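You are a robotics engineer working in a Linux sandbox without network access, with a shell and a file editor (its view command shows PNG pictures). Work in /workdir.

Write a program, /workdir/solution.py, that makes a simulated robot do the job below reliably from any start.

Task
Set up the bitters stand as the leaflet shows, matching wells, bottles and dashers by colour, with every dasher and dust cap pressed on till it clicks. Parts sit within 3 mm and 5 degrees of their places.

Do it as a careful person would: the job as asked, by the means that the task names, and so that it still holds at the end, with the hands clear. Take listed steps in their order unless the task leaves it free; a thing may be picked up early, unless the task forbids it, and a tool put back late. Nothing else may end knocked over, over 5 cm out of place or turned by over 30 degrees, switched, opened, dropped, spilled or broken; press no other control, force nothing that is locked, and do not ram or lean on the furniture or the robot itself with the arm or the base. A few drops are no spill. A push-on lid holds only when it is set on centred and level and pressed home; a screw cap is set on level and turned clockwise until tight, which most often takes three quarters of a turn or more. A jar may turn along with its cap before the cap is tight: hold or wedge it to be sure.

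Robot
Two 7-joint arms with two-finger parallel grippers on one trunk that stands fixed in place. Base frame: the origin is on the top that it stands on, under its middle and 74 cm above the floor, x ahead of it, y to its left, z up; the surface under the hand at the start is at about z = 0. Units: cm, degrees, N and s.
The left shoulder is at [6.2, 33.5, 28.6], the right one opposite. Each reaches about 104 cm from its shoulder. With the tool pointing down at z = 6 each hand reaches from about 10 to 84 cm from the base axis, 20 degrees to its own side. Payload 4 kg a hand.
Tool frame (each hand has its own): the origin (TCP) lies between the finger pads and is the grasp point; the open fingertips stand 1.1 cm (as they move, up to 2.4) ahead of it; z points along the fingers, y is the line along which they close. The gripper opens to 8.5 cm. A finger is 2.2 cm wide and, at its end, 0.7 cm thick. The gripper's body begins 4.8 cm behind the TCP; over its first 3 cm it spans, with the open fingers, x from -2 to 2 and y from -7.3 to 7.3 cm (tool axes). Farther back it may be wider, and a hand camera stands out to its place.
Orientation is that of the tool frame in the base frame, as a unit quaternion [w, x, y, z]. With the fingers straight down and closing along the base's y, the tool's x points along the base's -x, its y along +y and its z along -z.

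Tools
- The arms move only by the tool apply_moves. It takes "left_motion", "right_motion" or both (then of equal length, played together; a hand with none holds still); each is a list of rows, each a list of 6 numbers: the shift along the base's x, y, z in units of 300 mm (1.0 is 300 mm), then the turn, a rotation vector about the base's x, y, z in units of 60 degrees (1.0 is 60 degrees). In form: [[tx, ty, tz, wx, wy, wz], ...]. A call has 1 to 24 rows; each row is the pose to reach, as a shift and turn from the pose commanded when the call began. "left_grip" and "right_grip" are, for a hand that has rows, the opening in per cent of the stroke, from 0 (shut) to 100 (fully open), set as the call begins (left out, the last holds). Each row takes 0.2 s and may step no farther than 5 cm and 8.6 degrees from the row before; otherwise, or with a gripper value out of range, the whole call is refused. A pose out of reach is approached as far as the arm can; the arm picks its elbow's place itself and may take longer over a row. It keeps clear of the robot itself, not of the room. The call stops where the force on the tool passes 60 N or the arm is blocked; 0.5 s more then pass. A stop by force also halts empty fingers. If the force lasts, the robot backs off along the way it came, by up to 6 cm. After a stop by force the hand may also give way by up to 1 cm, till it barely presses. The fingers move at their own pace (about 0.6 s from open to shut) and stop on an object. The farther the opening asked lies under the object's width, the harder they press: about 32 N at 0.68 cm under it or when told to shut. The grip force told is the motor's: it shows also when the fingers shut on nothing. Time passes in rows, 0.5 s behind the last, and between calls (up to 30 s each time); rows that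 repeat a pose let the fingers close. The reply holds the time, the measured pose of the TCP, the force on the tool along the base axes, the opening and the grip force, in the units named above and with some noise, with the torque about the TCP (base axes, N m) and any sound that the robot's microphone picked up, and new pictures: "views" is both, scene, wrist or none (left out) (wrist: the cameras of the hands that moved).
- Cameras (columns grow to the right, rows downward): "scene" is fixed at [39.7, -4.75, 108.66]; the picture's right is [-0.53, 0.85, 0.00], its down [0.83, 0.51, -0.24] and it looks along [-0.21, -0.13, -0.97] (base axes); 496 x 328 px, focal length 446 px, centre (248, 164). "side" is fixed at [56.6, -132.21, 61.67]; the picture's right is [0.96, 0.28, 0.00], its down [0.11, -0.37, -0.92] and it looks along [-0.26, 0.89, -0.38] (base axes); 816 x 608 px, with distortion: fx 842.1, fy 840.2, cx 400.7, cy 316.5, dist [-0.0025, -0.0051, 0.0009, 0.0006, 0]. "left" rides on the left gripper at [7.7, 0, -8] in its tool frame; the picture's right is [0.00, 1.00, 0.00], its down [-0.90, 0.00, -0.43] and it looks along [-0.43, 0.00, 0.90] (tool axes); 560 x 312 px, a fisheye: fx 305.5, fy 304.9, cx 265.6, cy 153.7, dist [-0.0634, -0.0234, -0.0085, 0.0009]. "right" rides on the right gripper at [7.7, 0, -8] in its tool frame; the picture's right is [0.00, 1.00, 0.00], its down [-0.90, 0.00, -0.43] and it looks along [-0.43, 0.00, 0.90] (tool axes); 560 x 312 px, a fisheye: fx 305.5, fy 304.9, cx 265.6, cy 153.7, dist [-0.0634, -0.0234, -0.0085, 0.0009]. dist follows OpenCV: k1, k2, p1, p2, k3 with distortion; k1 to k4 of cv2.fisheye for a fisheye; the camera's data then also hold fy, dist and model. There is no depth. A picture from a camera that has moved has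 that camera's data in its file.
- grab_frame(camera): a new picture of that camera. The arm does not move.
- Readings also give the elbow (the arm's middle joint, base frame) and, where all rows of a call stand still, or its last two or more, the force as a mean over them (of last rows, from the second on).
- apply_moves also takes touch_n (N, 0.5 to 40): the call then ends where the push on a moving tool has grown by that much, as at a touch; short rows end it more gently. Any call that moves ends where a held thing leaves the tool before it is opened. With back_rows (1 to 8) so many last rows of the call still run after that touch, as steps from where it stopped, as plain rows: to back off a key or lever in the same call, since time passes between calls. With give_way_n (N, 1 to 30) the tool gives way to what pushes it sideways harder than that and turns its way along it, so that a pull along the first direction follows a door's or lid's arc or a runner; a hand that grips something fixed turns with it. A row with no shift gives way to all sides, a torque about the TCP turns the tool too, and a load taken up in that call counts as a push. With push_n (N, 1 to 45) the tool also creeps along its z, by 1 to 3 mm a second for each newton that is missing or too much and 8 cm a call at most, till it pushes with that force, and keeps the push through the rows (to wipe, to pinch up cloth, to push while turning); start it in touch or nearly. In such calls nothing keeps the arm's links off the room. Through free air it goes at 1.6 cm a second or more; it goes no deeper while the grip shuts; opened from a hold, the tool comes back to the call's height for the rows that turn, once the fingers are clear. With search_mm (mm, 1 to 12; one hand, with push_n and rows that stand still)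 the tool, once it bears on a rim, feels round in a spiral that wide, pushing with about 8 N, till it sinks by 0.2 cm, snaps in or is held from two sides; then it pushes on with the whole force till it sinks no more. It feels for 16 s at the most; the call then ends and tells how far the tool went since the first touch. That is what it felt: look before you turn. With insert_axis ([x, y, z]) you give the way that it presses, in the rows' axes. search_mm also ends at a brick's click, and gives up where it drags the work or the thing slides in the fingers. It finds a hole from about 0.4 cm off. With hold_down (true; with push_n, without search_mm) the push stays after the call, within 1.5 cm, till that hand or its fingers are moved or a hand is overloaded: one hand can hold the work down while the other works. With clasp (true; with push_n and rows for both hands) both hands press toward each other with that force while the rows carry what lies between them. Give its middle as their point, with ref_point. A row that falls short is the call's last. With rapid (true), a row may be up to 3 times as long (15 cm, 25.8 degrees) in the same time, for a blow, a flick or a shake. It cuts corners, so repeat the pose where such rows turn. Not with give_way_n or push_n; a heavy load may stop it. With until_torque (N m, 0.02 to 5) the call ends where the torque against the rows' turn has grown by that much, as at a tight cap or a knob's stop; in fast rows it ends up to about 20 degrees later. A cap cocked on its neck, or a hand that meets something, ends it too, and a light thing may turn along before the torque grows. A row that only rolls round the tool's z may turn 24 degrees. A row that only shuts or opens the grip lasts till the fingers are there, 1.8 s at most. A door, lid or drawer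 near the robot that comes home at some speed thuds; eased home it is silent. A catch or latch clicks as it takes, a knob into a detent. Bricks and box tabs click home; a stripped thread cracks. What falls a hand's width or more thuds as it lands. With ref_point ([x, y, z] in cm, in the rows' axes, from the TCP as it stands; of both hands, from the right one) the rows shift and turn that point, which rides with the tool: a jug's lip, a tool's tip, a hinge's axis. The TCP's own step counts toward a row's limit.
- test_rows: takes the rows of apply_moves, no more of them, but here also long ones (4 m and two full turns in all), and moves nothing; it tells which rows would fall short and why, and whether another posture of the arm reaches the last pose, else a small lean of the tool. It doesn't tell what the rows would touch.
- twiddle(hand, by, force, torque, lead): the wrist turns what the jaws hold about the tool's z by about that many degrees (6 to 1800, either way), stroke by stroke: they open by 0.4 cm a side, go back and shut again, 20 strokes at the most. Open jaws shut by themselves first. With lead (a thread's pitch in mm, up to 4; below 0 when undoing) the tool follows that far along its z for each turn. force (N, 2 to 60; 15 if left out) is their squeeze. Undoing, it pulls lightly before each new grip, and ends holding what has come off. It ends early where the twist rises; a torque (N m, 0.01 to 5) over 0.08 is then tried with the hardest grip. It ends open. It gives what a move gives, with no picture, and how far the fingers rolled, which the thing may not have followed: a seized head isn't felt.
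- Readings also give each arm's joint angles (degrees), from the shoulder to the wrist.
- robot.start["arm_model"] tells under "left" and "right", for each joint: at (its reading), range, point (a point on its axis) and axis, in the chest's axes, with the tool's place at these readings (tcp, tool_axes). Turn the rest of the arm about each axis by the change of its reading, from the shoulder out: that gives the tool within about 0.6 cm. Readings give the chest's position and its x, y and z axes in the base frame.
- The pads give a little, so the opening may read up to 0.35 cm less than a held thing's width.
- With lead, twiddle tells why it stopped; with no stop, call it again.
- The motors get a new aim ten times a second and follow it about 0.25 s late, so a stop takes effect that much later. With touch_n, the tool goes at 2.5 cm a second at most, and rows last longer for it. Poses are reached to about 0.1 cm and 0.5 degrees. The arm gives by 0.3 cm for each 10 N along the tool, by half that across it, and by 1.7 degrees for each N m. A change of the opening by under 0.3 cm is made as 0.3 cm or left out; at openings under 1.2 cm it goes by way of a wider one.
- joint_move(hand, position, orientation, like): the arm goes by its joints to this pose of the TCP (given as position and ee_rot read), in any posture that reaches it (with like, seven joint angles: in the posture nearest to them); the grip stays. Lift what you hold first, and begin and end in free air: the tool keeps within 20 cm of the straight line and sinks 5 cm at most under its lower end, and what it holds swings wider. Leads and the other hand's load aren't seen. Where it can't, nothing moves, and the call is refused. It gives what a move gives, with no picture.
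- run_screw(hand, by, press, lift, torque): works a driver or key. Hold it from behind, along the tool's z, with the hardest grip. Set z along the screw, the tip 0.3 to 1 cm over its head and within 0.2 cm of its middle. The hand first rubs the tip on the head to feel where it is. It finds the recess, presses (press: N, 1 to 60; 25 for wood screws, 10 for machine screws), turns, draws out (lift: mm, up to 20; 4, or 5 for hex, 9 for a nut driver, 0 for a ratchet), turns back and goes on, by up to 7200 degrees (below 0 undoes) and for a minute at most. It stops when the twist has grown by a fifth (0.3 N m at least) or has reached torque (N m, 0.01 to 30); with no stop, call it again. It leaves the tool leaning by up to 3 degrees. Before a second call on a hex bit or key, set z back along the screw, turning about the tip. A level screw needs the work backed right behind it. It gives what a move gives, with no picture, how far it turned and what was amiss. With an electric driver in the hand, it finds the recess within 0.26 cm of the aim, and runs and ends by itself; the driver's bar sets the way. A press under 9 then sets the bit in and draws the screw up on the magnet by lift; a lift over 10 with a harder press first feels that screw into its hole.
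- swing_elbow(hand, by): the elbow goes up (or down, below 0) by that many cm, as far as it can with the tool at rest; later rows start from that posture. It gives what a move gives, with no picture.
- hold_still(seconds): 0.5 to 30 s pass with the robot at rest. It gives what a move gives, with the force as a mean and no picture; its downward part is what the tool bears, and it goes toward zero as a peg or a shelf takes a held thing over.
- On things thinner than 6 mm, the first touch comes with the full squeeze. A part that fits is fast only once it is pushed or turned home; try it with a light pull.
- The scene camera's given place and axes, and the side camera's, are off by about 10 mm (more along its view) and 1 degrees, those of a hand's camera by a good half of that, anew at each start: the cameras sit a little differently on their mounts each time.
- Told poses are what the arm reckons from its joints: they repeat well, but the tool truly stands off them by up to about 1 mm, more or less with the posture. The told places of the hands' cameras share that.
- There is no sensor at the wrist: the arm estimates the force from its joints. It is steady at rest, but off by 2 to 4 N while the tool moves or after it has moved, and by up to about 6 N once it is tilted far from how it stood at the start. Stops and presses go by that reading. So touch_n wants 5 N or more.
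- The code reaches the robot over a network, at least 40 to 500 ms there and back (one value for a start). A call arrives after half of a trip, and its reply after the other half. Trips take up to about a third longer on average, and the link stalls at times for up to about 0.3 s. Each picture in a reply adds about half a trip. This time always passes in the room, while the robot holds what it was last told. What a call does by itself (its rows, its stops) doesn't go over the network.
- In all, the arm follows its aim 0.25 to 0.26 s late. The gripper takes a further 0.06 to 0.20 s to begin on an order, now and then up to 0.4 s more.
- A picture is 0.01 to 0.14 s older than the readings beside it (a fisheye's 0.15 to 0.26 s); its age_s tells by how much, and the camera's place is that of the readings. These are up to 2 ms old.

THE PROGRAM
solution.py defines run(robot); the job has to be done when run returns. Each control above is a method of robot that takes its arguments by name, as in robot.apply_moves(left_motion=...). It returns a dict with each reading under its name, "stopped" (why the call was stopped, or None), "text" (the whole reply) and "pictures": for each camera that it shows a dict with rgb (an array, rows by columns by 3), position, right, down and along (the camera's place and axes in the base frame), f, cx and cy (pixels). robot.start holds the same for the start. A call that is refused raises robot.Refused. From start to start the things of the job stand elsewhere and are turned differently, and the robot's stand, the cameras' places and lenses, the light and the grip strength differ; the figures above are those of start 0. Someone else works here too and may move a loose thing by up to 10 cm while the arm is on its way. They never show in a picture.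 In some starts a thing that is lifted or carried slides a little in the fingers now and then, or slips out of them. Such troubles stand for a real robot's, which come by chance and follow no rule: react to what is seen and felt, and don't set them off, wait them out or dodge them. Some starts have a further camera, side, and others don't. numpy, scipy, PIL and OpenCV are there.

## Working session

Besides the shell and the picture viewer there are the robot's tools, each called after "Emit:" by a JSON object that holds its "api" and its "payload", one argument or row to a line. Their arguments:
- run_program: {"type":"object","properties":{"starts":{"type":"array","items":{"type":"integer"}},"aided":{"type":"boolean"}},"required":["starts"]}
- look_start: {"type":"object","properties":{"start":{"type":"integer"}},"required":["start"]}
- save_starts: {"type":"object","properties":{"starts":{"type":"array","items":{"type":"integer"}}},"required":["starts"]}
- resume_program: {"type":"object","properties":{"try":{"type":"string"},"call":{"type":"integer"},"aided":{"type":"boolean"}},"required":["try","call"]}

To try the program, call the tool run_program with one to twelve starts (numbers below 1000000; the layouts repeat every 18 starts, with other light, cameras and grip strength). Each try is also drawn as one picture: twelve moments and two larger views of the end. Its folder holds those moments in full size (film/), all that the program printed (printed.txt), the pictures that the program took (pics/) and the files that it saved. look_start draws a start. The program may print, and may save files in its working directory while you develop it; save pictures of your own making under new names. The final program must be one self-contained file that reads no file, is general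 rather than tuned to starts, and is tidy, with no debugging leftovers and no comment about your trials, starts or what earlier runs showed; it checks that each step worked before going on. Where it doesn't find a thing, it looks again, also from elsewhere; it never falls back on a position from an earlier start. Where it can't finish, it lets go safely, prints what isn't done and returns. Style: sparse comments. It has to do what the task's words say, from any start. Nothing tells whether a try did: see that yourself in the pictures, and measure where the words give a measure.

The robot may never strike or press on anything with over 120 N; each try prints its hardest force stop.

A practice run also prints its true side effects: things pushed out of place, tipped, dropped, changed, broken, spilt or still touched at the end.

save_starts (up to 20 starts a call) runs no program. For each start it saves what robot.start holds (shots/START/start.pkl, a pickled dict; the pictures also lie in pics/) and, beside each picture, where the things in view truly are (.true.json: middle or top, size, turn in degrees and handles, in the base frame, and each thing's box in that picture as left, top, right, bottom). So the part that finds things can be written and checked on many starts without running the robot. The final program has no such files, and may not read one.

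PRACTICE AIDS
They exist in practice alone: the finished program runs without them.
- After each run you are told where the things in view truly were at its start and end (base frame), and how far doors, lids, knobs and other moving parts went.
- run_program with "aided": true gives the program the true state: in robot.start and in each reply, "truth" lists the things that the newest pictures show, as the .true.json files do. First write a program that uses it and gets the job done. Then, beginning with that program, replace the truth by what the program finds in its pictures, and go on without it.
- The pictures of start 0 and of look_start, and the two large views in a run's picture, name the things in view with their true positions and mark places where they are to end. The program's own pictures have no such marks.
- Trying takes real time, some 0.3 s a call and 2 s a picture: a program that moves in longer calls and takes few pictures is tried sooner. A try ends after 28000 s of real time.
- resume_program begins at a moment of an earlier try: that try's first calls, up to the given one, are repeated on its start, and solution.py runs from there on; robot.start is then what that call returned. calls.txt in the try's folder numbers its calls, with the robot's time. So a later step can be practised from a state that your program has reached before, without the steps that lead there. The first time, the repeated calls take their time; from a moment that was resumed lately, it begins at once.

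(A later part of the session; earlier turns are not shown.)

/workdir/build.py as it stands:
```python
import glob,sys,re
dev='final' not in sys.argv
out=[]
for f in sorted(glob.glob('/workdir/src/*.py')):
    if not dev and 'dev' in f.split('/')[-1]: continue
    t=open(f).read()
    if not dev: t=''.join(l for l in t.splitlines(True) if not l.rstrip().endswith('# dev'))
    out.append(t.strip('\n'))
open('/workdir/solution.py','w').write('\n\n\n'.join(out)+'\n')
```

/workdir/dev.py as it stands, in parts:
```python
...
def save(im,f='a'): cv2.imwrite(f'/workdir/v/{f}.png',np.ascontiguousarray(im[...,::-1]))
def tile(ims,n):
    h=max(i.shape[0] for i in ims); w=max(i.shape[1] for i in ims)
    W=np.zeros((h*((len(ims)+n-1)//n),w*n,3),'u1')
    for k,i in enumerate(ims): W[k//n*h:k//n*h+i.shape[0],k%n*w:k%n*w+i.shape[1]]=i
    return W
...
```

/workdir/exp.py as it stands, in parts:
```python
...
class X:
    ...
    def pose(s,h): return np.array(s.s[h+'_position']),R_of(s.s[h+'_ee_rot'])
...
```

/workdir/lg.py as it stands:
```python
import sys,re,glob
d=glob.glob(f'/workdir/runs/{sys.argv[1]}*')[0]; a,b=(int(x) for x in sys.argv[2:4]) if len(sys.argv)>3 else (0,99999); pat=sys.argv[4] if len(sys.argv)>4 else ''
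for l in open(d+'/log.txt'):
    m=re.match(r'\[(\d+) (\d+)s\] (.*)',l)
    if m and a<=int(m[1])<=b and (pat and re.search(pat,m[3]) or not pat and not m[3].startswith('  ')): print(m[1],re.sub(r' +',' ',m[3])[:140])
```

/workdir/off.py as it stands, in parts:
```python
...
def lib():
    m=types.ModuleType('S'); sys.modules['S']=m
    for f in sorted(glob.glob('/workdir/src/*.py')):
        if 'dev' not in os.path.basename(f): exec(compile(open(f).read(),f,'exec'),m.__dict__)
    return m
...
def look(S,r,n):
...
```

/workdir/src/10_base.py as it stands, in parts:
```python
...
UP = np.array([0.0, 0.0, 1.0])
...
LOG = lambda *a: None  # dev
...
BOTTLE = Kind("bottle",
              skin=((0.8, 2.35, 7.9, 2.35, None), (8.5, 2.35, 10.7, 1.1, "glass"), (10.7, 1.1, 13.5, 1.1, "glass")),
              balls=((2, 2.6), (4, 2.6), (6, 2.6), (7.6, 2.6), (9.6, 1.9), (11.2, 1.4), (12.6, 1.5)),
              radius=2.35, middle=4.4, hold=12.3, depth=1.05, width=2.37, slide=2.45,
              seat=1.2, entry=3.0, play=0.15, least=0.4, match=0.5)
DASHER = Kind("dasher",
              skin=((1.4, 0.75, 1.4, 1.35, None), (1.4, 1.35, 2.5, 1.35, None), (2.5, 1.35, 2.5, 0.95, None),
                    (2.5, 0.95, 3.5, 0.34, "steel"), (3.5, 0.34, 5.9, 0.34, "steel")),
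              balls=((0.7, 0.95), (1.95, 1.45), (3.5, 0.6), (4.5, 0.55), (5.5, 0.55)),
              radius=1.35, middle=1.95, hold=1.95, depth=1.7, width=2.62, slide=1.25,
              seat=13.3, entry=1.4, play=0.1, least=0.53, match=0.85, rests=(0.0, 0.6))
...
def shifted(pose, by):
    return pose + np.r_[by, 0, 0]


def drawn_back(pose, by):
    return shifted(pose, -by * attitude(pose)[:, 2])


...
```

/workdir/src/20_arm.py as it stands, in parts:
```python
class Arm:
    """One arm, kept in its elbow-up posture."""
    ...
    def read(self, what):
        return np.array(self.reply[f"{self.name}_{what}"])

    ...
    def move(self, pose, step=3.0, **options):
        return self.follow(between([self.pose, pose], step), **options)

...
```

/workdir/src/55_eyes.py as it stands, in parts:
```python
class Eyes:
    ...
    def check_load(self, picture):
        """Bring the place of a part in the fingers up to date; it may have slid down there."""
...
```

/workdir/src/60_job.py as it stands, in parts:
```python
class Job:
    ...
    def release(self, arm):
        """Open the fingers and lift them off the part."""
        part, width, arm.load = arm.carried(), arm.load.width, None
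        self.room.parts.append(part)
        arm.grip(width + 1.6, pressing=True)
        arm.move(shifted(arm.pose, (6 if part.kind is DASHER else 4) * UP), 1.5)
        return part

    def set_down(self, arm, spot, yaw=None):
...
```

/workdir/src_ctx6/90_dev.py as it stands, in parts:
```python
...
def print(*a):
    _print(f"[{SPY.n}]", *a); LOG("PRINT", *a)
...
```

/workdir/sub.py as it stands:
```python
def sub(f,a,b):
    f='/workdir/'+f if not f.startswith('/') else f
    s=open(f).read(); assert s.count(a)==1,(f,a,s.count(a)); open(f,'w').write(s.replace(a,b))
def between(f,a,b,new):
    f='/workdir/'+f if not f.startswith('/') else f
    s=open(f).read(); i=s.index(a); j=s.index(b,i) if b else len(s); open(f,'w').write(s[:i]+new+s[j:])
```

```bash
cd /workdir && R='pick|shift|load|grip|set down|PRINT|track|heard|stopped'; ./py lg.py 034_start61 280 640 "$R" | cut -c1-130; echo; ./py lg.py 034_start54 330 460 "$R" | cut -c1-130; for a in "56 330 360" "64 300 330" "65 305 335"; do echo; ./py lg.py 034_start$a "$R" | cut -c1-130; done
```

```text
281 track red bottle [-0.07 0.08 -0.01] 0.73 0.57
282 grip 4.67 23.3 [-3.82 -0.11 3.25]
291 load [-0.05 -0. -0.04] 0.0 0.56 4.67
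294 set down -0.12230994471915935 -0.4
300 apply_moves heard: thud
301 pick red bottle right [ 12. 12. 13.4 375. 0. ] 4.6 11.1
302 track red bottle [ 0.08 -1.11 -0. ] 0.12 0.14
302 PRINT Setback: the red bottle is no longer where it was.
331 shift red bottle [-1. 18. 0.] 0.0
338 pick red bottle left [ 13.2 19.2 3.3 84.2 -30. ] 6.9 6.6
339 track red bottle [ 0.05 0.11 -0. ] 0.77 0.79
342 track red bottle [ 0.01 -0.06 0.09] 0.55 0.69
344 grip 4.72 23.6 [ 3.87 0.01 -1.14]
352 load [ 0.06 -0.07 0.04] 0.0 0.39 4.67
354 set down 0.28561499271888424 -1.8
357 shift green bottle [28. 22. 0.] 135.0
369 pick green bottle right [ 23.2 25.6 3.4 194.2 0. ] 6.9 7.0
370 track green bottle [-0.16 -0.07 -0.01] 0.92 0.67
373 track green bottle [0.22 0.04 0.1 ] 0.92 0.68
375 grip 4.67 24.0 [-4.4 -0.03 1.12]
381 load [ 0.01 0.04 -0.01] 0.0 0.62 4.67
384 set down 0.09359351899851287 1.0
387 shift red bottle [ 2. 16. 0.] None
392 pick red bottle right [ -0.5 18. 3.3 179.9 -30. ] 6.9 6.7
393 track red bottle [-0.38 0.47 -0.02] 0.93 0.7
396 track red bottle [ 0. -0.04 0.11] 0.73 0.63
398 grip 4.64 23.8 [-3.84 0.06 3.27]
401 apply_moves stopped in row 5 (right hand): the held thing left the tool; the commanded pose is now the measured one
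401 PRINT Setback: the red bottle slipped out of the fingers.
428 shift red bottle [10. 13. 0.] 180.0
438 pick red bottle right [ -2.6 22.6 3.4 362.1 0. ] 6.9 4.2
439 track red bottle [-0.21 0.06 0.02] 0.92 0.74
442 track red bottle [-0.02 -0.02 0.09] 0.73 0.68
444 grip 4.61 23.2 [4.42 0.08 1.09]
452 load [-0.14 -0.02 -0.09] 0.0 0.5 4.61
455 set down 0.17454460302947394 0.2
458 shift green bottle [24. 37. 0.] None
465 pick green bottle right [ 28.7 21.7 3.1 314.6 45. ] 6.9 5.6
466 track green bottle [-0.06 0.08 -0.02] 0.91 0.71
469 track green bottle [ 0.01 -0.03 -0.03] 0.93 0.6
470 grip 4.64 23.0 [ 3.11 -0.07 4.17]
478 load [0.07 0.04 0.06] 0.0 0.85 4.64
481 set down -0.0068386867020526765 1.3
489 pick green bottle right [ 24.1 36.8 13.3 105. -15. ] 4.6 10.3
490 track green bottle [-0.1 -0.15 -0.02] 0.87 0.8
493 track green bottle [ 0.01 -0.03 0.07] 0.94 0.77
494 grip 2.32 24.1 [ 3.25 0.1 12.82]
500 load [-0. 0.11 0.08] -0.0 0.77 2.32
502 load [-0.05 -0.04 -0.05] -0.0 0.73 2.32
509 track green bottle [ 0.02 -0.05 0.03] 0.57 0.75
509 shift red bottle [ 53. -27. 0.] None
520 pick red bottle left [ 9.2 13. 3.1 -0.2 -45. ] 6.9 5.3
521 track red bottle [ 0.01 0.16 -0.06] 0.84 0.61
524 track red bottle [ 0.01 0.02 -0.04] 0.6 0.54
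525 grip 4.61 23.8 [-3.07 0.01 4.17]
528 apply_moves stopped in row 5 (left hand): the held thing left the tool; the commanded pose is now the measured one
528 PRINT Setback: the red bottle slipped out of the fingers.
570 shift red bottle [ 2. -13. 0.] None
580 pick red bottle left [ 9.5 13.2 3.1 -0.7 -45. ] 6.9 3.7
581 track red bottle [ 0.53 -0.01 -0.1 ] 0.82 0.67
584 track red bottle [-0.01 -0. 0. ] 0.55 0.46
585 grip 0.0 16.6 [-3.08 0.01 4.22]
586 PRINT Setback: the fingers did not close on the red bottle.
626 shift red bottle [14. 11. 0.] 360.0
631 pick red bottle right [ 1.4 11.6 3.4 212.8 -15. ] 6.9 6.9
632 track red bottle [ 0.07 0.11 -0.01] 0.84 0.83
635 track red bottle [ 0.04 -0.03 0.13] 0.68 0.73
637 grip 4.56 24.5 [ 4.28 0.04 -0.04]

336 load [-0.03 -0.04 -0. ] 0.0 0.53 4.6
339 set down -0.07790520411682511 -0.1
349 pick green bottle left [ -2.9 -12. 13.4 150. 0. ] 4.6 11.1
350 track green bottle [-0.08 0.05 0.03] 0.73 0.62
353 track green bottle [0.01 0.01 0.03] 0.82 0.65
354 grip 2.28 42.7 [ 0.03 -0.01 13.33]
360 load [-0.01 -0.03 0.06] -0.0 0.61 2.28
362 load [-0.02 0.01 -0.02] 0.0 0.58 2.28
369 track green bottle [ 0.11 -0.04 0.11] 0.49 0.71
369 shift yellow bottle [ 62. -19. 0.] 90.0
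379 pick yellow bottle right [ 9.3 11.4 3.4 164.9 15. ] 6.9 6.9
380 track yellow bottle [-0.27 0.14 -0.01] 0.94 0.89
383 track yellow bottle [ 0. 0.01 -0.01] 0.35 0.51
384 grip 4.16 41.8 [-4.3 0.04 -0.07]
385 PRINT Setback: the fingers did not close on the yellow bottle.
421 shift yellow bottle [ 2. -14. 0.] None
433 pick yellow bottle right [ 5.3 14.3 3.3 329.3 30. ] 6.9 6.5
434 track yellow bottle [-0.26 -0. -0.01] 0.92 0.87
437 track yellow bottle [ 0.11 -0.06 0.04] 0.93 0.62
439 grip 4.68 42.7 [ 3.83 -0.09 3.26]
447 load [-0. 0.01 -0.01] 0.0 0.9 4.68
449 set down 0.26504687142200467 -0.4

331 pick yellow bottle right [ 16.4 19.7 3.3 122.5 -30. ] 6.9 6.0
332 track yellow bottle [-0.12 0.21 -0.03] 0.89 0.74
335 track yellow bottle [ 0.02 -0.01 0.06] 0.76 0.74
336 grip 4.67 43.1 [-3.79 0.04 3.22]
347 load [-0. -0.01 -0.06] 0.0 0.69 4.67
350 set down 0.16592212849556898 2.2
357 pick yellow bottle right [ 9. 13. 13.4 375. 0. ] 4.6 11.1
358 track yellow bottle [-1.03 0.51 -0.01] 0.03 0.08
358 PRINT Setback: the yellow bottle is no longer where it was.

315 load [ 0.06 -0.03 0.05] 0.0 0.59 4.64
318 set down 0.11152592787488036 7.2
324 apply_moves heard: thud
327 pick green bottle left [ 20. -20. 13.4 30. 0. ] 4.6 11.1
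328 track green bottle [-0.62 0.29 -0.01] 0.04 0.16
328 PRINT Setback: the green bottle is no longer where it was.

308 pick yellow bottle left [20. 6.1 3.3 13.2 30. ] 6.9 5.6
309 track yellow bottle [-0.08 -0. -0.02] 0.91 0.94
312 track yellow bottle [0.12 0.05 0.07] 0.9 0.81
314 grip 4.62 43.4 [ 3.86 -0.04 3.21]
323 load [-0.02 -0. -0. ] 0.0 0.84 4.62
325 set down 0.2971175919937421 0.5
332 pick yellow bottle left [ 16. 8.7 13.3 90. -15. ] 4.6 10.4
333 track yellow bottle [-0.37 0.02 0. ] 0.08 0.05
333 PRINT Setback: the yellow bottle is no longer where it was.
```

```bash
cd /workdir && cat > /tmp/e7.py <<'E'
from off import *
S=lib(); r='034_start61'
ims=[]
for r,n in [(r,396),(r,524),(r,584),(r,281),('034_start54',383),('034_start54',380)]:
    p,room=look(S,r,n); im=np.clip(p.rgb*1.2,0,255).astype('u1').copy()
    cv2.putText(im,str(n),(3,18),0,.6,(255,255,0),2); ims.append(cv2.resize(im,None,fx=.7,fy=.7))
save(tile(ims,3))
E
./py /tmp/e7.py; sed -n '397,403p;524,529p;583,587p' runs/034_start61/calls.txt; ls runs/034_start61 | grep -v state
```

```text
397 766.8 s apply_moves
398 768.6 s apply_moves
399 770.6 s apply_moves
400 771.2 s test_rows
401 772.8 s apply_moves
402 774.6 s hold_still
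403 776.3 s hold_still
524 1025.6 s grab_frame
525 1027.6 s apply_moves
526 1029.5 s apply_moves
527 1032.2 s test_rows
528 1033.8 s apply_moves
529 1035.6 s hold_still
583 1154.4 s apply_moves
584 1154.6 s grab_frame
585 1156.8 s apply_moves
586 1158.8 s apply_moves
587 1160.6 s hold_still
calls.txt
film
film.png
log.txt
pics
printed.txt
solution.py
```

View /workdir/v/a.png

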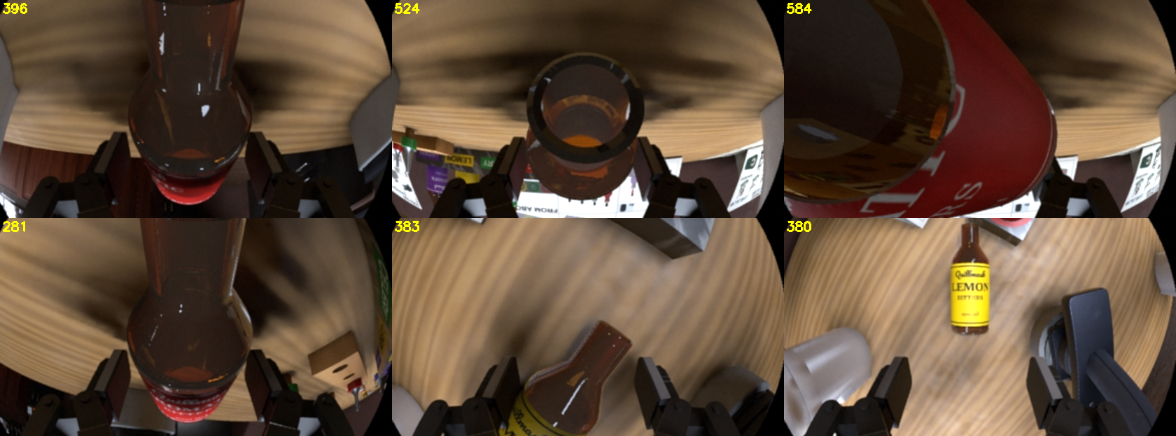

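```bash
cd /workdir && cat > /tmp/ed.py <<'E'
from sub import *
f='src/60_job.py'
sub(f,'''        arm.move(shifted(arm.pose, (6 if part.kind is DASHER else 4) * UP), 1.5)
        return part
''','''        if width > 2 * BOTTLE.radius - 0.5:
            arm.move(drawn_back(arm.pose, 6), 1.5)
        arm.move(shifted(arm.pose, (6 if part.kind is DASHER else 4) * UP), 1.5)
        return part
''')
E
./py /tmp/ed.py; cat > src/95_dev_scenario.py <<'E'
_step2 = Job.step
class Enough(Exception): pass
N = [0]
def step2(job, kind):
    N[0] += 1
    if kind is not BOTTLE or N[0] > 1: raise Enough()
    _step2(job, kind)
Job.step = step2
_follow = Arm.follow
def follow(arm, path, grip=None, **options):
    if arm.load and len(path) > 5 and not options:
        LOG("PATH", path[:8].round(1).tolist())
    ok = _follow(arm, path, grip, **options)
    if arm.load: LOG("at", arm.pose.round(1), arm.opening, arm.read("contact_force"), arm.read("gripper_force"))
    return ok
Arm.follow = follow
E
python3 build.py; ls runs/034_start61/state_*; echo /workdir/runs/034_start61/state_0387.pkl > resume.txt; grep -h PRINT runs/030_start{54,61}/log.txt
```

```text
runs/034_start61/state_0166.pkl
runs/034_start61/state_0190.pkl
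runs/034_start61/state_0268.pkl
runs/034_start61/state_0297.pkl
runs/034_start61/state_0331.pkl
runs/034_start61/state_0357.pkl
runs/034_start61/state_0387.pkl
runs/034_start61/state_0428.pkl
runs/034_start61/state_0458.pkl
runs/034_start61/state_0484.pkl
runs/034_start61/state_0509.pkl
runs/034_start61/state_0570.pkl
runs/034_start61/state_0626.pkl
runs/034_start61/state_0651.pkl
runs/034_start61/state_0675.pkl
[461 961s] PRINT end: home 12, sim 961s real 1969s cpu 192s
[307 634s] PRINT Setback: the yellow dasher is not between the fingers.
[553 1141s] PRINT end: home 12, sim 1141s real 2090s cpu 185s
```

Emit:
{"api": "resume_program", "payload": {
  "try": "034_start61",
  "call": 387
}}

```text
start 61: the program ran to its end; ended at 841 s after 55 calls; force stops 0; side effects: none; picture: runs/035_start61/film.png
truly, at the start (base frame, cm): bitters stand middle [31.6, -3.4, 2.1], turned -94.0 degrees; red bitters bottle middle [8.6, 9.1, 6.8], turned -8.0 degrees; green bitters bottle middle [31.4, 35.1, 6.8], turned -18.0 degrees; yellow bitters bottle middle [20.6, 30.7, 6.8], turned 70.0 degrees; purple bitters bottle middle [27.2, 19.2, 6.8], turned 111.0 degrees; red dasher middle [22.3, -19.9, 3.6], turned 90.0 degrees; dust cap middle [38.9, -14.1, 1.1], turned -127.0 degrees; green dasher middle [15.9, -8.5, 3.0], turned 96.0 degrees; dust cap middle [28.6, -24.4, 1.1], turned -123.0 degrees; yellow dasher middle [13.8, -28.1, 1.3], turned -97.0 degrees; dust cap middle [51.4, -16.2, 1.1], turned 70.0 degrees; purple dasher middle [13.3, -15.4, 3.0], turned -148.0 degrees; dust cap middle [43.6, -19.3, 1.1], turned 83.0 degrees; leaflet middle [49.7, 15.1, 13.3], turned -91.0 degrees; nozzle middle [36.3, -48.6, 2.5], turned 172.0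 degrees; nozzle rest middle [36.3, -49.5, 0.7], turned -90.0 degrees
truly, at the end (base frame, cm): bitters stand middle [31.6, -3.4, 2.1], turned -94.0 degrees; red bitters bottle middle [0.1, 19.8, 2.4], turned -93.0 degrees; green bitters bottle middle [29.8, 20.8, 2.4], turned -135.0 degrees; yellow bitters bottle middle [31.4, -7.0, 8.0], turned 40.0 degrees; purple bitters bottle middle [30.7, -14.5, 8.0], turned 110.0 degrees; red dasher middle [22.3, -19.9, 3.6], turned 90.0 degrees; dust cap middle [38.9, -14.1, 1.1], turned -127.0 degrees; green dasher middle [15.9, -8.5, 3.0], turned 96.0 degrees; dust cap middle [28.6, -24.4, 1.1], turned -123.0 degrees; yellow dasher middle [13.8, -28.1, 1.3], turned -97.0 degrees; dust cap middle [51.4, -16.2, 1.1], turned 70.0 degrees; purple dasher middle [13.3, -15.4, 3.0], turned -148.0 degrees; dust cap middle [43.6, -19.3, 1.1], turned 83.0 degrees; drying block middle [22.3, -17.0, 1.0], turned -90.0 degrees; leaflet middle [49.7, 15.1, 13.3], turned -91.0 degrees
[402] Setback: the red bottle slipped out of the fingers.
[442] CRASH Enough() [('run', 1907), ('run', 1840), ('work', 1812), ('assemble', 1799), ('step2', 1918)]
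[442] end: home 2, sim 840s real 66s cpu 13s
```

```bash
cd /workdir && ./py lg.py 035_start61 387 403 | cut -c1-420; grep -n -A8 "(m)" /dev/null; for r in 022_start50:237 028_start53:204 030_start65:203; do n=${r#*:}; echo $r; ./py lg.py ${r%:*} $((n-12)) $n 'pick|grip|load|stopped' | cut -c1-120; sed -n "$((n-4)),$((n))p" runs/${r%:*}/calls.txt | tr '\n' ';'; echo; done
```

```text
388 shift red bottle [ 2. 16. 0.] None
393 pick red bottle right [ -0.5 18. 3.3 179.9 -30. ] 6.9 6.7
394 track red bottle [-0.3 0.45 0.01] 0.93 0.63
397 track red bottle [0.12 0.01 0.18] 0.77 0.65
399 grip 4.64 24.0 [-3.85 0.07 3.28]
400 at [ -0.7 18.5 6. 179.7 -30. ] 4.64 [-0.7 0. -2.6] 24.4
401 PATH [[-0.7, 18.5, 7.0, 179.7, -30.0], [-0.7, 18.5, 9.0, 179.7, -30.0], [-0.7, 18.5, 12.1, 179.7, -30.0], [-0.7, 18.5, 15.1, 179.7, -30.0], 
402 apply_moves stopped in row 5 (right hand): the held thing left the tool; the commanded pose is now the measured one
402 PRINT Setback: the red bottle slipped out of the fingers.
022_start50:237
229 pick green dasher right [ 9.9 5.7 3.6 225. -15. ] 4.82 10.1
234 grip 2.68 28.7 [ 0.52 -0.02 3.59]
237 apply_moves stopped in row 1 (right hand): the held thing left the tool; the commanded pose is now the measured one
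237 PRINT Setback: the right arm did not get there: stopped in row 1 (right hand): the held thing left the tool; the com
233 406.6 s grab_frame;234 408.3 s apply_moves;235 410.1 s apply_moves;236 410.3 s test_rows;237 410.8 s apply_moves;
028_start53:204
198 pick green bottle left [ 11.3 5.2 13.6 225. 0. ] 4.6 10.4
203 grip 2.24 29.9 [-0.1 0.05 13.62]
204 apply_moves stopped in row 6 (left hand): the held thing left the tool; the commanded pose is now the measured one
200 304.6 s apply_moves;201 307.2 s apply_moves;202 307.3 s grab_frame;203 308.9 s apply_moves;204 310.4 s apply_moves;
030_start65:203
192 grip 2.41 43.9 [ 6.17 0.04 11.6 ]
199 load [ 1.19 -0.03 2.11] 0.0 0.72 2.26
201 load [ 0.03 -0. -0.05] 0.0 0.69 2.26
203 apply_moves stopped in row 13 (left hand): the held thing left the tool; the commanded pose is now the measured one
199 333.3 s grab_frame;200 335.8 s apply_moves;201 336.3 s grab_frame;202 338.5 s apply_moves;203 341.6 s apply_moves;
```

```bash
cd /workdir && cat > src/95_dev_scenario.py <<'E'
class Enough(Exception): pass
def carry(job, arm, poses, rise):
    for k in range(7):
        job.eyes.check_load(job.eyes.look(arm))
        print(arm.pose[2].round(1), arm.opening, arm.read("contact_force"), arm.read("wrist_torque"), arm.read("gripper_force"))
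        try: arm.move(shifted(arm.pose, 2.5 * UP), 0.6)
        except Trouble as t: print(t); break
    job.eyes.look(arm)
    raise Enough()
Job.carry = carry
E
python3 build.py
```

```text
(no output)
```

Emit:
{"api": "resume_program", "payload": {
  "try": "034_start61",
  "call": 387
}}

```text
start 61: the program ran to its end; ended at 794 s after 28 calls; force stops 0; side effects: bit aromatic is still touched; picture: runs/036_start61/film.png
truly, at the start (base frame, cm): bitters stand middle [31.6, -3.4, 2.1], turned -94.0 degrees; red bitters bottle middle [8.6, 9.1, 6.8], turned -8.0 degrees; green bitters bottle middle [31.4, 35.1, 6.8], turned -18.0 degrees; yellow bitters bottle middle [20.6, 30.7, 6.8], turned 70.0 degrees; purple bitters bottle middle [27.2, 19.2, 6.8], turned 111.0 degrees; red dasher middle [22.3, -19.9, 3.6], turned 90.0 degrees; dust cap middle [38.9, -14.1, 1.1], turned -127.0 degrees; green dasher middle [15.9, -8.5, 3.0], turned 96.0 degrees; dust cap middle [28.6, -24.4, 1.1], turned -123.0 degrees; yellow dasher middle [13.8, -28.1, 1.3], turned -97.0 degrees; dust cap middle [51.4, -16.2, 1.1], turned 70.0 degrees; purple dasher middle [13.3, -15.4, 3.0], turned -148.0 degrees; dust cap middle [43.6, -19.3, 1.1], turned 83.0 degrees; leaflet middle [49.7, 15.1, 13.3], turned -91.0 degrees; nozzle middle [36.3, -48.6, 2.5], turned 172.0 degrees; nozzle rest middle [36.3, -49.5, 0.7], turned -90.0 degrees
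truly, at the end (base frame, cm): bitters stand middle [31.6, -3.4, 2.1], turned -94.0 degrees; red bitters bottle middle [1.1, 18.4, 22.3], turned -90.0 degrees; green bitters bottle middle [29.8, 20.8, 2.4], turned -135.0 degrees; yellow bitters bottle middle [31.4, -7.0, 8.0], turned 40.0 degrees; purple bitters bottle middle [30.7, -14.5, 8.0], turned 110.0 degrees; red dasher middle [22.3, -19.9, 3.6], turned 90.0 degrees; dust cap middle [38.9, -14.1, 1.1], turned -127.0 degrees; green dasher middle [15.9, -8.5, 3.0], turned 96.0 degrees; dust cap middle [28.6, -24.4, 1.1], turned -123.0 degrees; yellow dasher middle [13.8, -28.1, 1.3], turned -97.0 degrees; dust cap middle [51.4, -16.2, 1.1], turned 70.0 degrees; purple dasher middle [13.3, -15.4, 3.0], turned -148.0 degrees; dust cap middle [43.6, -19.3, 1.1], turned 83.0 degrees
[401] 5.9 4.64 [-0.5 -0.5 -1.5] [-0.35 -0.23 -0.03] 23.7
[403] 8.4 4.64 [-0.9  0.4 -1.5] [-0.38 -0.34  0.09] 23.7
[405] 10.9 4.64 [ 0.2 -1.   0.7] [-0.3  -0.18  0.07] 23.5
[407] 13.4 4.64 [ 1.7 -1.  -1.6] [ 0.01  0.18 -0.07] 23.5
[409] 15.9 4.64 [-1.3  1.4 -2.4] [-0.44 -0.21  0.18] 24.1
[411] 18.4 4.64 [-1.6 -0.5 -2. ] [-0.21 -0.41 -0.09] 23.4
[413] 20.9 4.64 [0.8 0.3 0. ] [-0.16 -0.15  0.16] 23.6
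[415] CRASH Enough() [('step', 1878), ('step', 1767), ('shift', 1747), ('set_down', 1641), ('carry', 1921)]
[415] end: home 2, sim 794s real 47s cpu 5s
```

```bash
cd /workdir && ./py lg.py 036_start61 387 420 'load' | cut -c1-100; rm src/95_dev_scenario.py; python3 build.py
```

```text
401 load [0.02 0.01 0.01] 0.0 0.68 4.64
403 load [-0.01 0.02 -0.04] 0.0 0.8 4.64
405 load [ 0.02 0.01 -0. ] 0.0 0.85 4.64
407 load [-0.01 -0.04 -0.04] 0.0 0.83 4.64
409 load [ 0.01 0.02 -0.01] 0.0 0.76 4.64
411 load [ 0.04 -0.02 0.02] 0.0 0.76 4.64
413 load [ 0. 0.03 -0.01] 0.0 0.78 4.64
```

Emit:
{"api": "run_program", "payload": {
  "starts": [73,74,75,77,80,87,88,89]
}}

```text
start 73: the program ran to its end; ended at 722 s after 451 calls; force stops 0; side effects: none; picture: runs/037_start73/film.png
truly, at the start (base frame, cm): bitters stand middle [36.3, 3.6, 2.1], turned -88.0 degrees; red bitters bottle middle [15.3, 9.8, 6.8], turned 122.0 degrees; green bitters bottle middle [26.4, 32.5, 6.8], turned 2.0 degrees; yellow bitters bottle middle [16.5, 18.6, 6.8], turned -1.0 degrees; purple bitters bottle middle [27.5, 23.7, 6.8], turned -34.0 degrees; red dasher middle [26.5, -16.2, 3.0], turned 30.0 degrees; dust cap middle [44.2, -22.0, 1.1], turned 70.0 degrees; green dasher middle [28.4, -9.3, 3.0], turned -94.0 degrees; dust cap middle [28.2, -35.9, 1.1], turned 5.0 degrees; yellow dasher middle [8.1, -20.8, 3.0], turned 32.0 degrees; dust cap middle [49.3, -17.9, 1.1], turned -148.0 degrees; purple dasher middle [17.0, -7.6, 3.6], turned 92.0 degrees; dust cap middle [40.7, -18.6, 1.1], turned 34.0 degrees; leaflet middle [58.2, 14.4, 13.3], turned -83.0 degrees; nozzle middle [36.3, -48.6, 2.5], turned 172.0 degrees; drying block middle [17.1, -10.5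, 1.0], turned -88.0 degrees
truly, at the end (base frame, cm): bitters stand middle [36.3, 3.6, 2.1], turned -88.0 degrees; red bitters bottle middle [35.9, 14.7, 8.0], turned 122.0 degrees; green bitters bottle middle [36.1, 7.3, 8.0], turned 2.0 degrees; yellow bitters bottle middle [36.4, -0.1, 8.0], turned -1.0 degrees; purple bitters bottle middle [36.7, -7.5, 8.0], turned -35.0 degrees; red dasher middle [35.9, 14.7, 16.3], turned 45.0 degrees; dust cap middle [36.4, -0.1, 18.9], turned 71.0 degrees; green dasher middle [36.1, 7.3, 16.3], turned -109.0 degrees; dust cap middle [36.7, -7.5, 18.9], turned 5.0 degrees; yellow dasher middle [36.4, -0.1, 16.3], turned 47.0 degrees; dust cap middle [36.1, 7.3, 18.9], turned -148.0 degrees; purple dasher middle [36.7, -7.5, 16.3], turned 92.0 degrees; dust cap middle [35.9, 14.7, 18.9], turned 34.0 degrees
[451] end: home 12, sim 722s real 859s cpu 75s

start 74: the program ran to its end; ended at 1691 s after 1033 calls; force stops 0; side effects: none; picture: runs/037_start74/film.png
truly, at the start (base frame, cm): bitters stand middle [39.9, -2.1, 2.1], turned 90.0 degrees; red bitters bottle middle [28.3, 5.6, 6.8], turned 19.0 degrees; green bitters bottle middle [36.5, 23.6, 6.8], turned -39.0 degrees; yellow bitters bottle middle [14.8, 20.4, 6.8], turned 63.0 degrees; purple bitters bottle middle [24.5, 15.8, 6.8], turned 35.0 degrees; red dasher middle [8.7, -20.8, 3.0], turned 108.0 degrees; dust cap middle [27.3, -16.0, 1.1], turned 77.0 degrees; green dasher middle [25.3, -7.5, 3.0], turned 15.0 degrees; dust cap middle [42.8, -31.2, 1.1], turned 54.0 degrees; yellow dasher middle [15.6, -32.7, 3.0], turned -167.0 degrees; dust cap middle [41.0, -20.5, 1.1], turned 104.0 degrees; purple dasher middle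 [16.2, -13.3, 3.0], turned 33.0 degrees; dust cap middle [33.3, -29.2, 1.1], turned -86.0 degrees; leaflet middle [58.6, -5.5, 13.3], turned -85.0 degrees; nozzle middle [36.3, -58.6, 2.5], turned 172.0 degrees; nozzle rest middle [36.3, -59.5, 0.7], turned -90.0 degrees
truly, at the end (base frame, cm): bitters stand middle [39.9, -2.1, 2.1], turned 90.0 degrees; red bitters bottle middle [39.7, -13.2, 8.0], turned 119.0 degrees; green bitters bottle middle [39.8, -5.8, 8.0], turned -44.0 degrees; yellow bitters bottle middle [39.9, 1.6, 8.0], turned 63.0 degrees; purple bitters bottle middle [40.0, 9.0, 8.0], turned 35.0 degrees; red dasher middle [39.7, -13.2, 16.3], turned 108.0 degrees; dust cap middle [39.7, -13.2, 18.9], turned 80.0 degrees; green dasher middle [39.8, -5.8, 16.3], turned 14.0 degrees; dust cap middle [39.8, -5.8, 18.9], turned 165.0 degrees; yellow dasher middle [39.9, 1.6, 16.3], turned -122.0 degrees; dust cap middle [26.0, -5.0, 1.1], turned 8.0 degrees; purple dasher middle [40.0, 9.0, 16.3], turned 47.0 degrees; dust cap middle [39.9, 1.6, 18.9], turned 57.0 degrees
[124] Setback: the red bottle slipped out of the fingers.
[580] Setback: the black dust cap is not between the fingers.
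[797] Setback: no dust cap is within reach.
[835] Setback: no dust cap is within reach.
[885] Setback: no dust cap is within reach.
[933] Setback: no dust cap is within reach.
[982] Setback: no dust cap is within reach.
[1029] Setback: no dust cap is within reach.
[1033] Not done: the dust cap for the purple well.
[1033] end: home 11, sim 1691s real 2021s cpu 172s

start 75: the program ran to its end; ended at 963 s after 583 calls; force stops 0; side effects: none; picture: runs/037_start75/film.png
truly, at the start (base frame, cm): bitters stand middle [32.0, -3.2, 2.1], turned -88.0 degrees; red bitters bottle middle [12.8, 13.1, 6.8], turned 125.0 degrees; green bitters bottle middle [26.7, 33.0, 6.8], turned 97.0 degrees; yellow bitters bottle middle [8.5, 24.3, 6.8], turned -171.0 degrees; purple bitters bottle middle [39.3, 19.9, 6.8], turned -46.0 degrees; red dasher middle [29.1, -22.8, 3.0], turned -155.0 degrees; dust cap middle [41.7, -18.9, 1.1], turned 123.0 degrees; green dasher middle [21.3, -9.8, 3.0], turned 75.0 degrees; dust cap middle [39.3, -36.8, 1.1], turned -154.0 degrees; yellow dasher middle [30.4, -34.9, 1.3], turned -91.0 degrees; dust cap middle [51.2, -22.6, 1.1], turned -123.0 degrees; purple dasher middle [16.1, -18.4, 3.0], turned 147.0 degrees; dust cap middle [37.4, -27.3, 1.1], turned -175.0 degrees; leaflet middle [58.5, 3.0, 13.3], turned -95.0 degrees; nozzle middle [36.3, -58.6, 2.5], turned 172.0 degrees; nozzle rest middle [36.3, -59.5, 0.7], turned -90.0 degrees
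truly, at the end (base frame, cm): bitters stand middle [32.0, -3.2, 2.1], turned -88.0 degrees; red bitters bottle middle [31.6, 8.0, 8.0], turned 124.0 degrees; green bitters bottle middle [31.9, 0.6, 8.0], turned 102.0 degrees; yellow bitters bottle middle [32.2, -7.0, 8.0], turned 154.0 degrees; purple bitters bottle middle [32.6, -14.3, 8.0], turned -60.0 degrees; red dasher middle [31.6, 8.0, 16.3], turned -149.0 degrees; dust cap middle [31.6, 8.0, 18.9], turned 118.0 degrees; green dasher middle [31.9, 0.6, 16.3], turned 75.0 degrees; dust cap middle [31.9, 0.6, 18.9], turned -154.0 degrees; yellow dasher middle [32.2, -7.0, 16.3], turned 19.0 degrees; dust cap middle [32.6, -14.3, 18.9], turned -60.0 degrees; purple dasher middle [32.6, -14.3, 16.3], turned -9.0 degrees; dust cap middle [32.2, -7.0, 18.9], turned -175.0 degrees
[252] Setback: the purple dasher slipped out of the fingers.
[583] end: home 12, sim 963s real 1208s cpu 88s

start 77: the program ran to its end; ended at 746 s after 442 calls; force stops 0; side effects: none; picture: runs/037_start77/film.png
truly, at the start (base frame, cm): bitters stand middle [39.4, 5.3, 2.1], turned -88.0 degrees; red bitters bottle middle [15.6, 29.6, 6.8], turned -131.0 degrees; green bitters bottle middle [32.8, 44.6, 6.8], turned -107.0 degrees; yellow bitters bottle middle [24.2, 38.2, 6.8], turned -70.0 degrees; purple bitters bottle middle [27.2, 16.2, 6.8], turned 5.0 degrees; red dasher middle [12.4, -10.7, 3.0], turned 161.0 degrees; dust cap middle [40.9, -22.3, 1.1], turned 98.0 degrees; green dasher middle [29.2, -7.1, 3.0], turned 142.0 degrees; dust cap middle [30.1, -15.6, 1.1], turned 93.0 degrees; yellow dasher middle [13.4, -21.2, 3.0], turned -20.0 degrees; dust cap middle [35.9, -21.6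, 1.1], turned -171.0 degrees; purple dasher middle [30.6, -0.1, 3.0], turned -82.0 degrees; dust cap middle [48.1, -20.5, 1.1], turned 171.0 degrees; leaflet middle [59.3, 8.4, 13.3], turned -85.0 degrees; nozzle middle [36.3, -48.6, 2.5], turned 172.0 degrees; nozzle rest middle [36.3, -49.5, 0.7], turned -90.0 degrees
truly, at the end (base frame, cm): bitters stand middle [39.4, 5.3, 2.1], turned -88.0 degrees; red bitters bottle middle [38.9, 16.4, 8.0], turned -100.0 degrees; green bitters bottle middle [39.2, 9.0, 8.0], turned -107.0 degrees; yellow bitters bottle middle [39.6, 1.6, 8.0], turned -101.0 degrees; purple bitters bottle middle [39.8, -5.9, 8.0], turned 5.0 degrees; red dasher middle [38.9, 16.4, 16.3], turned 161.0 degrees; dust cap middle [39.6, 1.6, 18.9], turned 97.0 degrees; green dasher middle [39.2, 9.0, 16.3], turned 144.0 degrees; dust cap middle [38.9, 16.4, 18.9], turned 94.0 degrees; yellow dasher middle [39.6, 1.6, 16.3], turned -19.0 degrees; dust cap middle [39.2, 9.0, 18.9], turned -171.0 degrees; purple dasher middle [39.8, -5.9, 16.3], turned -53.0 degrees; dust cap middle [39.8, -5.9, 18.9], turned 171.0 degrees
[442] end: home 12, sim 746s real 917s cpu 71s

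start 80: the program ran to its end; ended at 768 s after 468 calls; force stops 0; side effects: none; picture: runs/037_start80/film.png
truly, at the start (base frame, cm): bitters stand middle [36.4, -9.4, 2.1], turned -102.0 degrees; red bitters bottle middle [18.0, 12.1, 6.8], turned 101.0 degrees; green bitters bottle middle [33.4, 29.5, 6.8], turned -2.0 degrees; yellow bitters bottle middle [18.2, 35.0, 6.8], turned -16.0 degrees; purple bitters bottle middle [34.4, 17.0, 6.8], turned 136.0 degrees; red dasher middle [18.4, -26.3, 3.0], turned -15.0 degrees; dust cap middle [36.5, -27.6, 1.1], turned -44.0 degrees; green dasher middle [25.0, -3.9, 3.0], turned 141.0 degrees; dust cap middle [37.8, -38.3, 1.1], turned -34.0 degrees; yellow dasher middle [28.2, -46.4, 1.3], turned -163.0 degrees; dust cap middle [42.0, -29.0, 1.1], turned 108.0 degrees; purple dasher middle [22.4, -15.0, 3.0], turned 16.0 degrees; dust cap middle [45.2, -32.9, 1.1], turned -133.0 degrees; leaflet middle [61.3, -8.0, 13.3], turned -92.0 degrees; nozzle middle [36.3, -58.6, 2.5], turned 172.0 degrees; nozzle rest middle [36.3, -59.5, 0.7], turned -90.0 degrees
truly, at the end (base frame, cm): bitters stand middle [36.4, -9.4, 2.1], turned -102.0 degrees; red bitters bottle middle [38.8, 1.3, 8.0], turned 116.0 degrees; green bitters bottle middle [37.2, -5.8, 8.0], turned -8.0 degrees; yellow bitters bottle middle [35.7, -13.0, 8.0], turned 30.0 degrees; purple bitters bottle middle [34.0, -20.3, 8.0], turned 120.0 degrees; red dasher middle [38.8, 1.3, 16.3], turned -1.0 degrees; dust cap middle [34.0, -20.3, 18.9], turned -14.0 degrees; green dasher middle [37.2, -5.8, 16.3], turned 141.0 degrees; dust cap middle [35.7, -13.0, 18.9], turned -35.0 degrees; yellow dasher middle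 [35.7, -13.0, 16.3], turned 86.0 degrees; dust cap middle [37.2, -5.8, 18.9], turned 108.0 degrees; purple dasher middle [34.0, -20.3, 16.3], turned 18.0 degrees; dust cap middle [38.8, 1.3, 18.9], turned -133.0 degrees
[468] end: home 12, sim 768s real 916s cpu 70s

start 87: the program ran to its end; ended at 707 s after 455 calls; force stops 0; side effects: none; picture: runs/037_start87/film.png
truly, at the start (base frame, cm): bitters stand middle [38.2, -5.8, 2.1], turned -71.0 degrees; red bitters bottle middle [13.4, 9.3, 6.8], turned 33.0 degrees; green bitters bottle middle [42.2, 18.3, 6.8], turned -30.0 degrees; yellow bitters bottle middle [7.9, 23.4, 6.8], turned -79.0 degrees; purple bitters bottle middle [34.9, 17.1, 6.8], turned -88.0 degrees; red dasher middle [4.6, -24.6, 3.0], turned -72.0 degrees; dust cap middle [31.8, -27.7, 1.1], turned 90.0 degrees; green dasher middle [16.0, -11.6, 3.0], turned 170.0 degrees; dust cap middle [31.8, -34.5, 1.1], turned -129.0 degrees; yellow dasher middle [17.7, -25.0, 3.0], turned 87.0 degrees; dust cap middle [36.6, -24.8, 1.1], turned 96.0 degrees; purple dasher middle [23.6, -20.4, 3.6], turned 92.0 degrees; dust cap middle [43.3, -36.1, 1.1], turned 9.0 degrees; leaflet middle [61.0, -9.9, 13.3], turned -87.0 degrees; nozzle middle [36.3, -58.6, 2.5], turned 172.0 degrees; nozzle rest middle [36.3, -59.5, 0.7], turned -90.0 degrees
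truly, at the end (base frame, cm): bitters stand middle [38.2, -5.9, 2.1], turned -71.0 degrees; red bitters bottle middle [34.5, 4.5, 8.0], turned 17.0 degrees; green bitters bottle middle [37.1, -2.4, 8.0], turned -24.0 degrees; yellow bitters bottle middle [39.4, -9.4, 8.0], turned -169.0 degrees; purple bitters bottle middle [41.8, -16.4, 8.0], turned -88.0 degrees; red dasher middle [34.5, 4.5, 16.3], turned 2.0 degrees; dust cap middle [37.1, -2.4, 18.9], turned 90.0 degrees; green dasher middle [37.1, -2.4, 16.3], turned 169.0 degrees; dust cap middle [39.4, -9.4, 18.9], turned -118.0 degrees; yellow dasher middle [39.4, -9.4, 16.3], turned 71.0 degrees; dust cap middle [34.5, 4.5, 18.9], turned 96.0 degrees; purple dasher middle [41.8, -16.4, 16.3], turned 92.0 degrees; dust cap middle [41.8, -16.4, 18.9], turned 12.0 degrees
[455] end: home 12, sim 706s real 855s cpu 75s

start 88: the program ran to its end; ended at 794 s after 461 calls; force stops 0; side effects: none; picture: runs/037_start88/film.png
truly, at the start (base frame, cm): bitters stand middle [37.1, 2.7, 2.1], turned -74.0 degrees; red bitters bottle middle [10.3, 21.5, 6.8], turned 52.0 degrees; green bitters bottle middle [23.8, 28.1, 6.8], turned -8.0 degrees; yellow bitters bottle middle [29.0, 36.9, 6.8], turned -92.0 degrees; purple bitters bottle middle [17.3, 11.5, 6.8], turned -87.0 degrees; red dasher middle [22.3, -19.9, 3.6], turned 90.0 degrees; dust cap middle [33.0, -16.2, 1.1], turned 141.0 degrees; green dasher middle [25.6, 1.6, 3.0], turned -16.0 degrees; dust cap middle [26.0, -34.0, 1.1], turned -108.0 degrees; yellow dasher middle [13.3, -27.8, 3.0], turned -47.0 degrees; dust cap middle [37.7, -18.7, 1.1], turned -148.0 degrees; purple dasher middle [11.6, -1.8, 3.0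], turned 141.0 degrees; dust cap middle [48.3, -28.9, 1.1], turned -163.0 degrees; leaflet middle [59.0, 0.0, 13.3], turned -90.0 degrees; nozzle middle [36.3, -48.6, 2.5], turned 172.0 degrees; nozzle rest middle [36.3, -49.5, 0.7], turned -90.0 degrees
truly, at the end (base frame, cm): bitters stand middle [37.1, 2.7, 2.1], turned -74.0 degrees; red bitters bottle middle [34.0, 13.5, 8.0], turned 51.0 degrees; green bitters bottle middle [36.1, 6.3, 8.0], turned -9.0 degrees; yellow bitters bottle middle [38.1, -0.9, 8.0], turned -92.0 degrees; purple bitters bottle middle [40.2, -7.8, 8.0], turned -88.0 degrees; red dasher middle [34.0, 13.5, 16.3], turned 91.0 degrees; dust cap middle [34.0, 13.5, 18.9], turned 142.0 degrees; green dasher middle [36.1, 6.3, 16.3], turned -16.0 degrees; dust cap middle [38.1, -0.9, 18.9], turned -108.0 degrees; yellow dasher middle [38.1, -0.9, 16.3], turned -63.0 degrees; dust cap middle [36.1, 6.3, 18.9], turned -148.0 degrees; purple dasher middle [40.2, -7.8, 16.3], turned 141.0 degrees; dust cap middle [40.2, -7.8, 18.9], turned -162.0 degrees
[461] end: home 12, sim 794s real 893s cpu 71s

start 89: the program ran to its end; ended at 1370 s after 829 calls; force stops 0; side effects: none; picture: runs/037_start89/film.png
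truly, at the start (base frame, cm): bitters stand middle [47.4, 5.0, 2.1], turned 4.0 degrees; red bitters bottle middle [27.6, -24.6, 6.8], turned -80.0 degrees; green bitters bottle middle [11.4, 5.1, 6.8], turned 90.0 degrees; yellow bitters bottle middle [6.2, -15.6, 6.8], turned -166.0 degrees; purple bitters bottle middle [25.4, 9.7, 6.8], turned 126.0 degrees; red dasher middle [74.9, -4.7, 3.0], turned -14.0 degrees; dust cap middle [54.2, -2.6, 1.1], turned -120.0 degrees; green dasher middle [50.5, -2.6, 1.3], turned 2.0 degrees; dust cap middle [76.3, 0.5, 1.1], turned 148.0 degrees; yellow dasher middle [68.5, -9.3, 3.6], turned -173.0 degrees; dust cap middle [70.6, -2.9, 1.1], turned -76.0 degrees; purple dasher middle [56.0, -2.9, 1.3], turned -1.0 degrees; dust cap middle [71.8, 9.1, 1.1], turned -129.0 degrees; leaflet middle [46.5, 28.0, 13.3], turned 0.0 degrees; drying block middle [59.9, -10.3, 1.0], turned 7.0 degrees
truly, at the end (base frame, cm): bitters stand middle [47.4, 5.0, 2.1], turned 4.0 degrees; red bitters bottle middle [36.4, 4.3, 8.0], turned -93.0 degrees; green bitters bottle middle [43.7, 4.6, 8.0], turned 90.0 degrees; yellow bitters bottle middle [51.2, 5.3, 8.0], turned -166.0 degrees; purple bitters bottle middle [58.5, 5.9, 8.0], turned 126.0 degrees; red dasher middle [36.4, 4.3, 16.3], turned -59.0 degrees; dust cap middle [51.9, 0.2, 0.7], turned -95.0 degrees; green dasher middle [43.7, 4.6, 16.3], turned -19.0 degrees; dust cap middle [51.2, 5.3, 18.9], turned 162.0 degrees; yellow dasher middle [51.2, 5.3, 16.3], turned -174.0 degrees; dust cap middle [36.4, 4.3, 18.9], turned -76.0 degrees; purple dasher middle [58.5, 5.9, 16.3], turned -4.0 degrees; dust cap middle [43.7, 4.6, 18.9], turned -130.0 degrees
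[656] Setback: a dust cap is missing.
[684] Setback: no dust cap is within reach.
[719] Setback: no dust cap is within reach.
[751] Setback: no dust cap is within reach.
[786] Setback: no dust cap is within reach.
[822] Setback: no dust cap is within reach.
[829] Not done: the dust cap for the purple well.
[829] end: home 11, sim 1370s real 1709s cpu 167s
```

```bash
cd /workdir && R='pick|shift|load|grip|set down|PRINT|heard|stopped|bore'; ./py lg.py 037_start74 560 800 "$R|track" | cut -c1-130 | grep -v "load\|grip" | tail -48; grep -A2 "stock" runs/037_start74/log.txt | tail -12 | cut -c1-120
```

```text
577 track black dust cap [0.19 0.54 0. ] 0.86 0.37
580 track black dust cap [-0.16 -0.02 -0. ] 0.12 0.19
580 PRINT Setback: the black dust cap is not between the fingers.
653 pick black dust cap right [ 49.6 -48.8 2.9 300. 0. ] 3.5 11.1
654 track black dust cap [ 0.11 -0.06 -0.01] 0.85 0.8
657 track black dust cap [-0.02 -0.05 0.13] 0.77 0.6
657 bore [0.8 2.11 2.62]
658 PRINT reversed
663 pick black dust cap right [ 26. -4.6 2.8 255. -15. ] 3.5 10.3
664 track black dust cap [ 0.04 0.07 -0.01] 0.84 0.85
667 track black dust cap [ 0.04 -0.04 0.07] 0.79 0.59
667 bore [0.62 7.3 4.06]
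668 PRINT reversed
668 shift black dust cap [ 43. -46. 0.] 254.99999999999997
674 pick black dust cap right [ 49.7 -47.7 2.7 270. -45. ] 3.5 5.8
675 track black dust cap [-0.06 0.08 -0.02] 0.67 0.98
678 track black dust cap [0.01 0.03 0.02] 0.78 0.84
678 bore [-0.17 1.1 12.9 ]
689 set down 0.0675129480250809 -2.3
692 shift black dust cap [26. 6. 0.] None
700 pick black dust cap right [ 39.7 -33.2 2.7 78. -45. ] 3.5 5.9
701 track black dust cap [ 0.27 0.05 -0. ] 0.8 0.98
704 track black dust cap [ 0.05 -0.07 0.04] 0.87 0.91
704 bore [0.98 0.77 9.52]
715 set down 0.09800680268616713 -0.4
723 pick black dust cap right [ 26. 6. 2.9 150. 0. ] 3.5 11.1
724 track black dust cap [-0.1 0.02 -0. ] 0.72 0.98
727 track black dust cap [ 0.02 0.04 -0.15] 0.52 0.72
727 bore [0.81 1.01 4.93]
735 track green dasher [0.02 0.1 0.01] 0.72 0.68
737 track green dasher [ 0.01 0.01 -0.04] 0.81 0.72
742 apply_moves heard: snap
746 track black dust cap [ 0.03 -0.1 -0.04] 0.91 0.98
746 shift black dust cap [ 42. -34. 0.] None
751 pick black dust cap right [ 43.4 -44.7 2.7 75. 45. ] 3.5 5.4
752 track black dust cap [-0.94 -0.42 -0.01] 0.84 0.98
756 track black dust cap [0.09 0.08 0.08] 0.9 0.75
756 bore [ 0.14 1. 41.59]
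768 set down 0.15995836602381175 -3.4
775 pick black dust cap right [ 42. -34. 2.9 75. 0. ] 3.5 10.4
776 track black dust cap [-0.18 0.15 -0. ] 0.83 0.98
779 track black dust cap [ 0.07 -0.01 -0.07] 0.73 0.77
779 bore [ 0.81 0.62 15.41]
786 track yellow dasher [0.05 0.18 0.01] 0.7 0.66
788 track yellow dasher [ 0.03 -0. -0.01] 0.8 0.66
793 apply_moves heard: snap
797 track black dust cap [-0.07 -0.13 -0.04] 0.76 0.83
797 PRINT Setback: no dust cap is within reach.
--
[924 1496s] stock 12 
    black dust cap [25.9 -5.   0. ] [0. 0. 1.]
[928 1505s] pick black dust cap left [25.9 -5.   2.9 60.   0. ] 3.5 11.1
--
[974 1577s] stock 12 
    black dust cap [25.9 -5.   0. ] [0. 0. 1.]
[977 1586s] pick black dust cap right [ 25.9  -5.    2.9 270.    0. ] 3.5 10.3
--
[1021 1662s] stock 12 
    black dust cap [25.9 -5.   0. ] [0. 0. 1.]
[1024 1668s] pick black dust cap left [ 25.9  -5.    2.9 240.    0. ] 3.5 11.1
```

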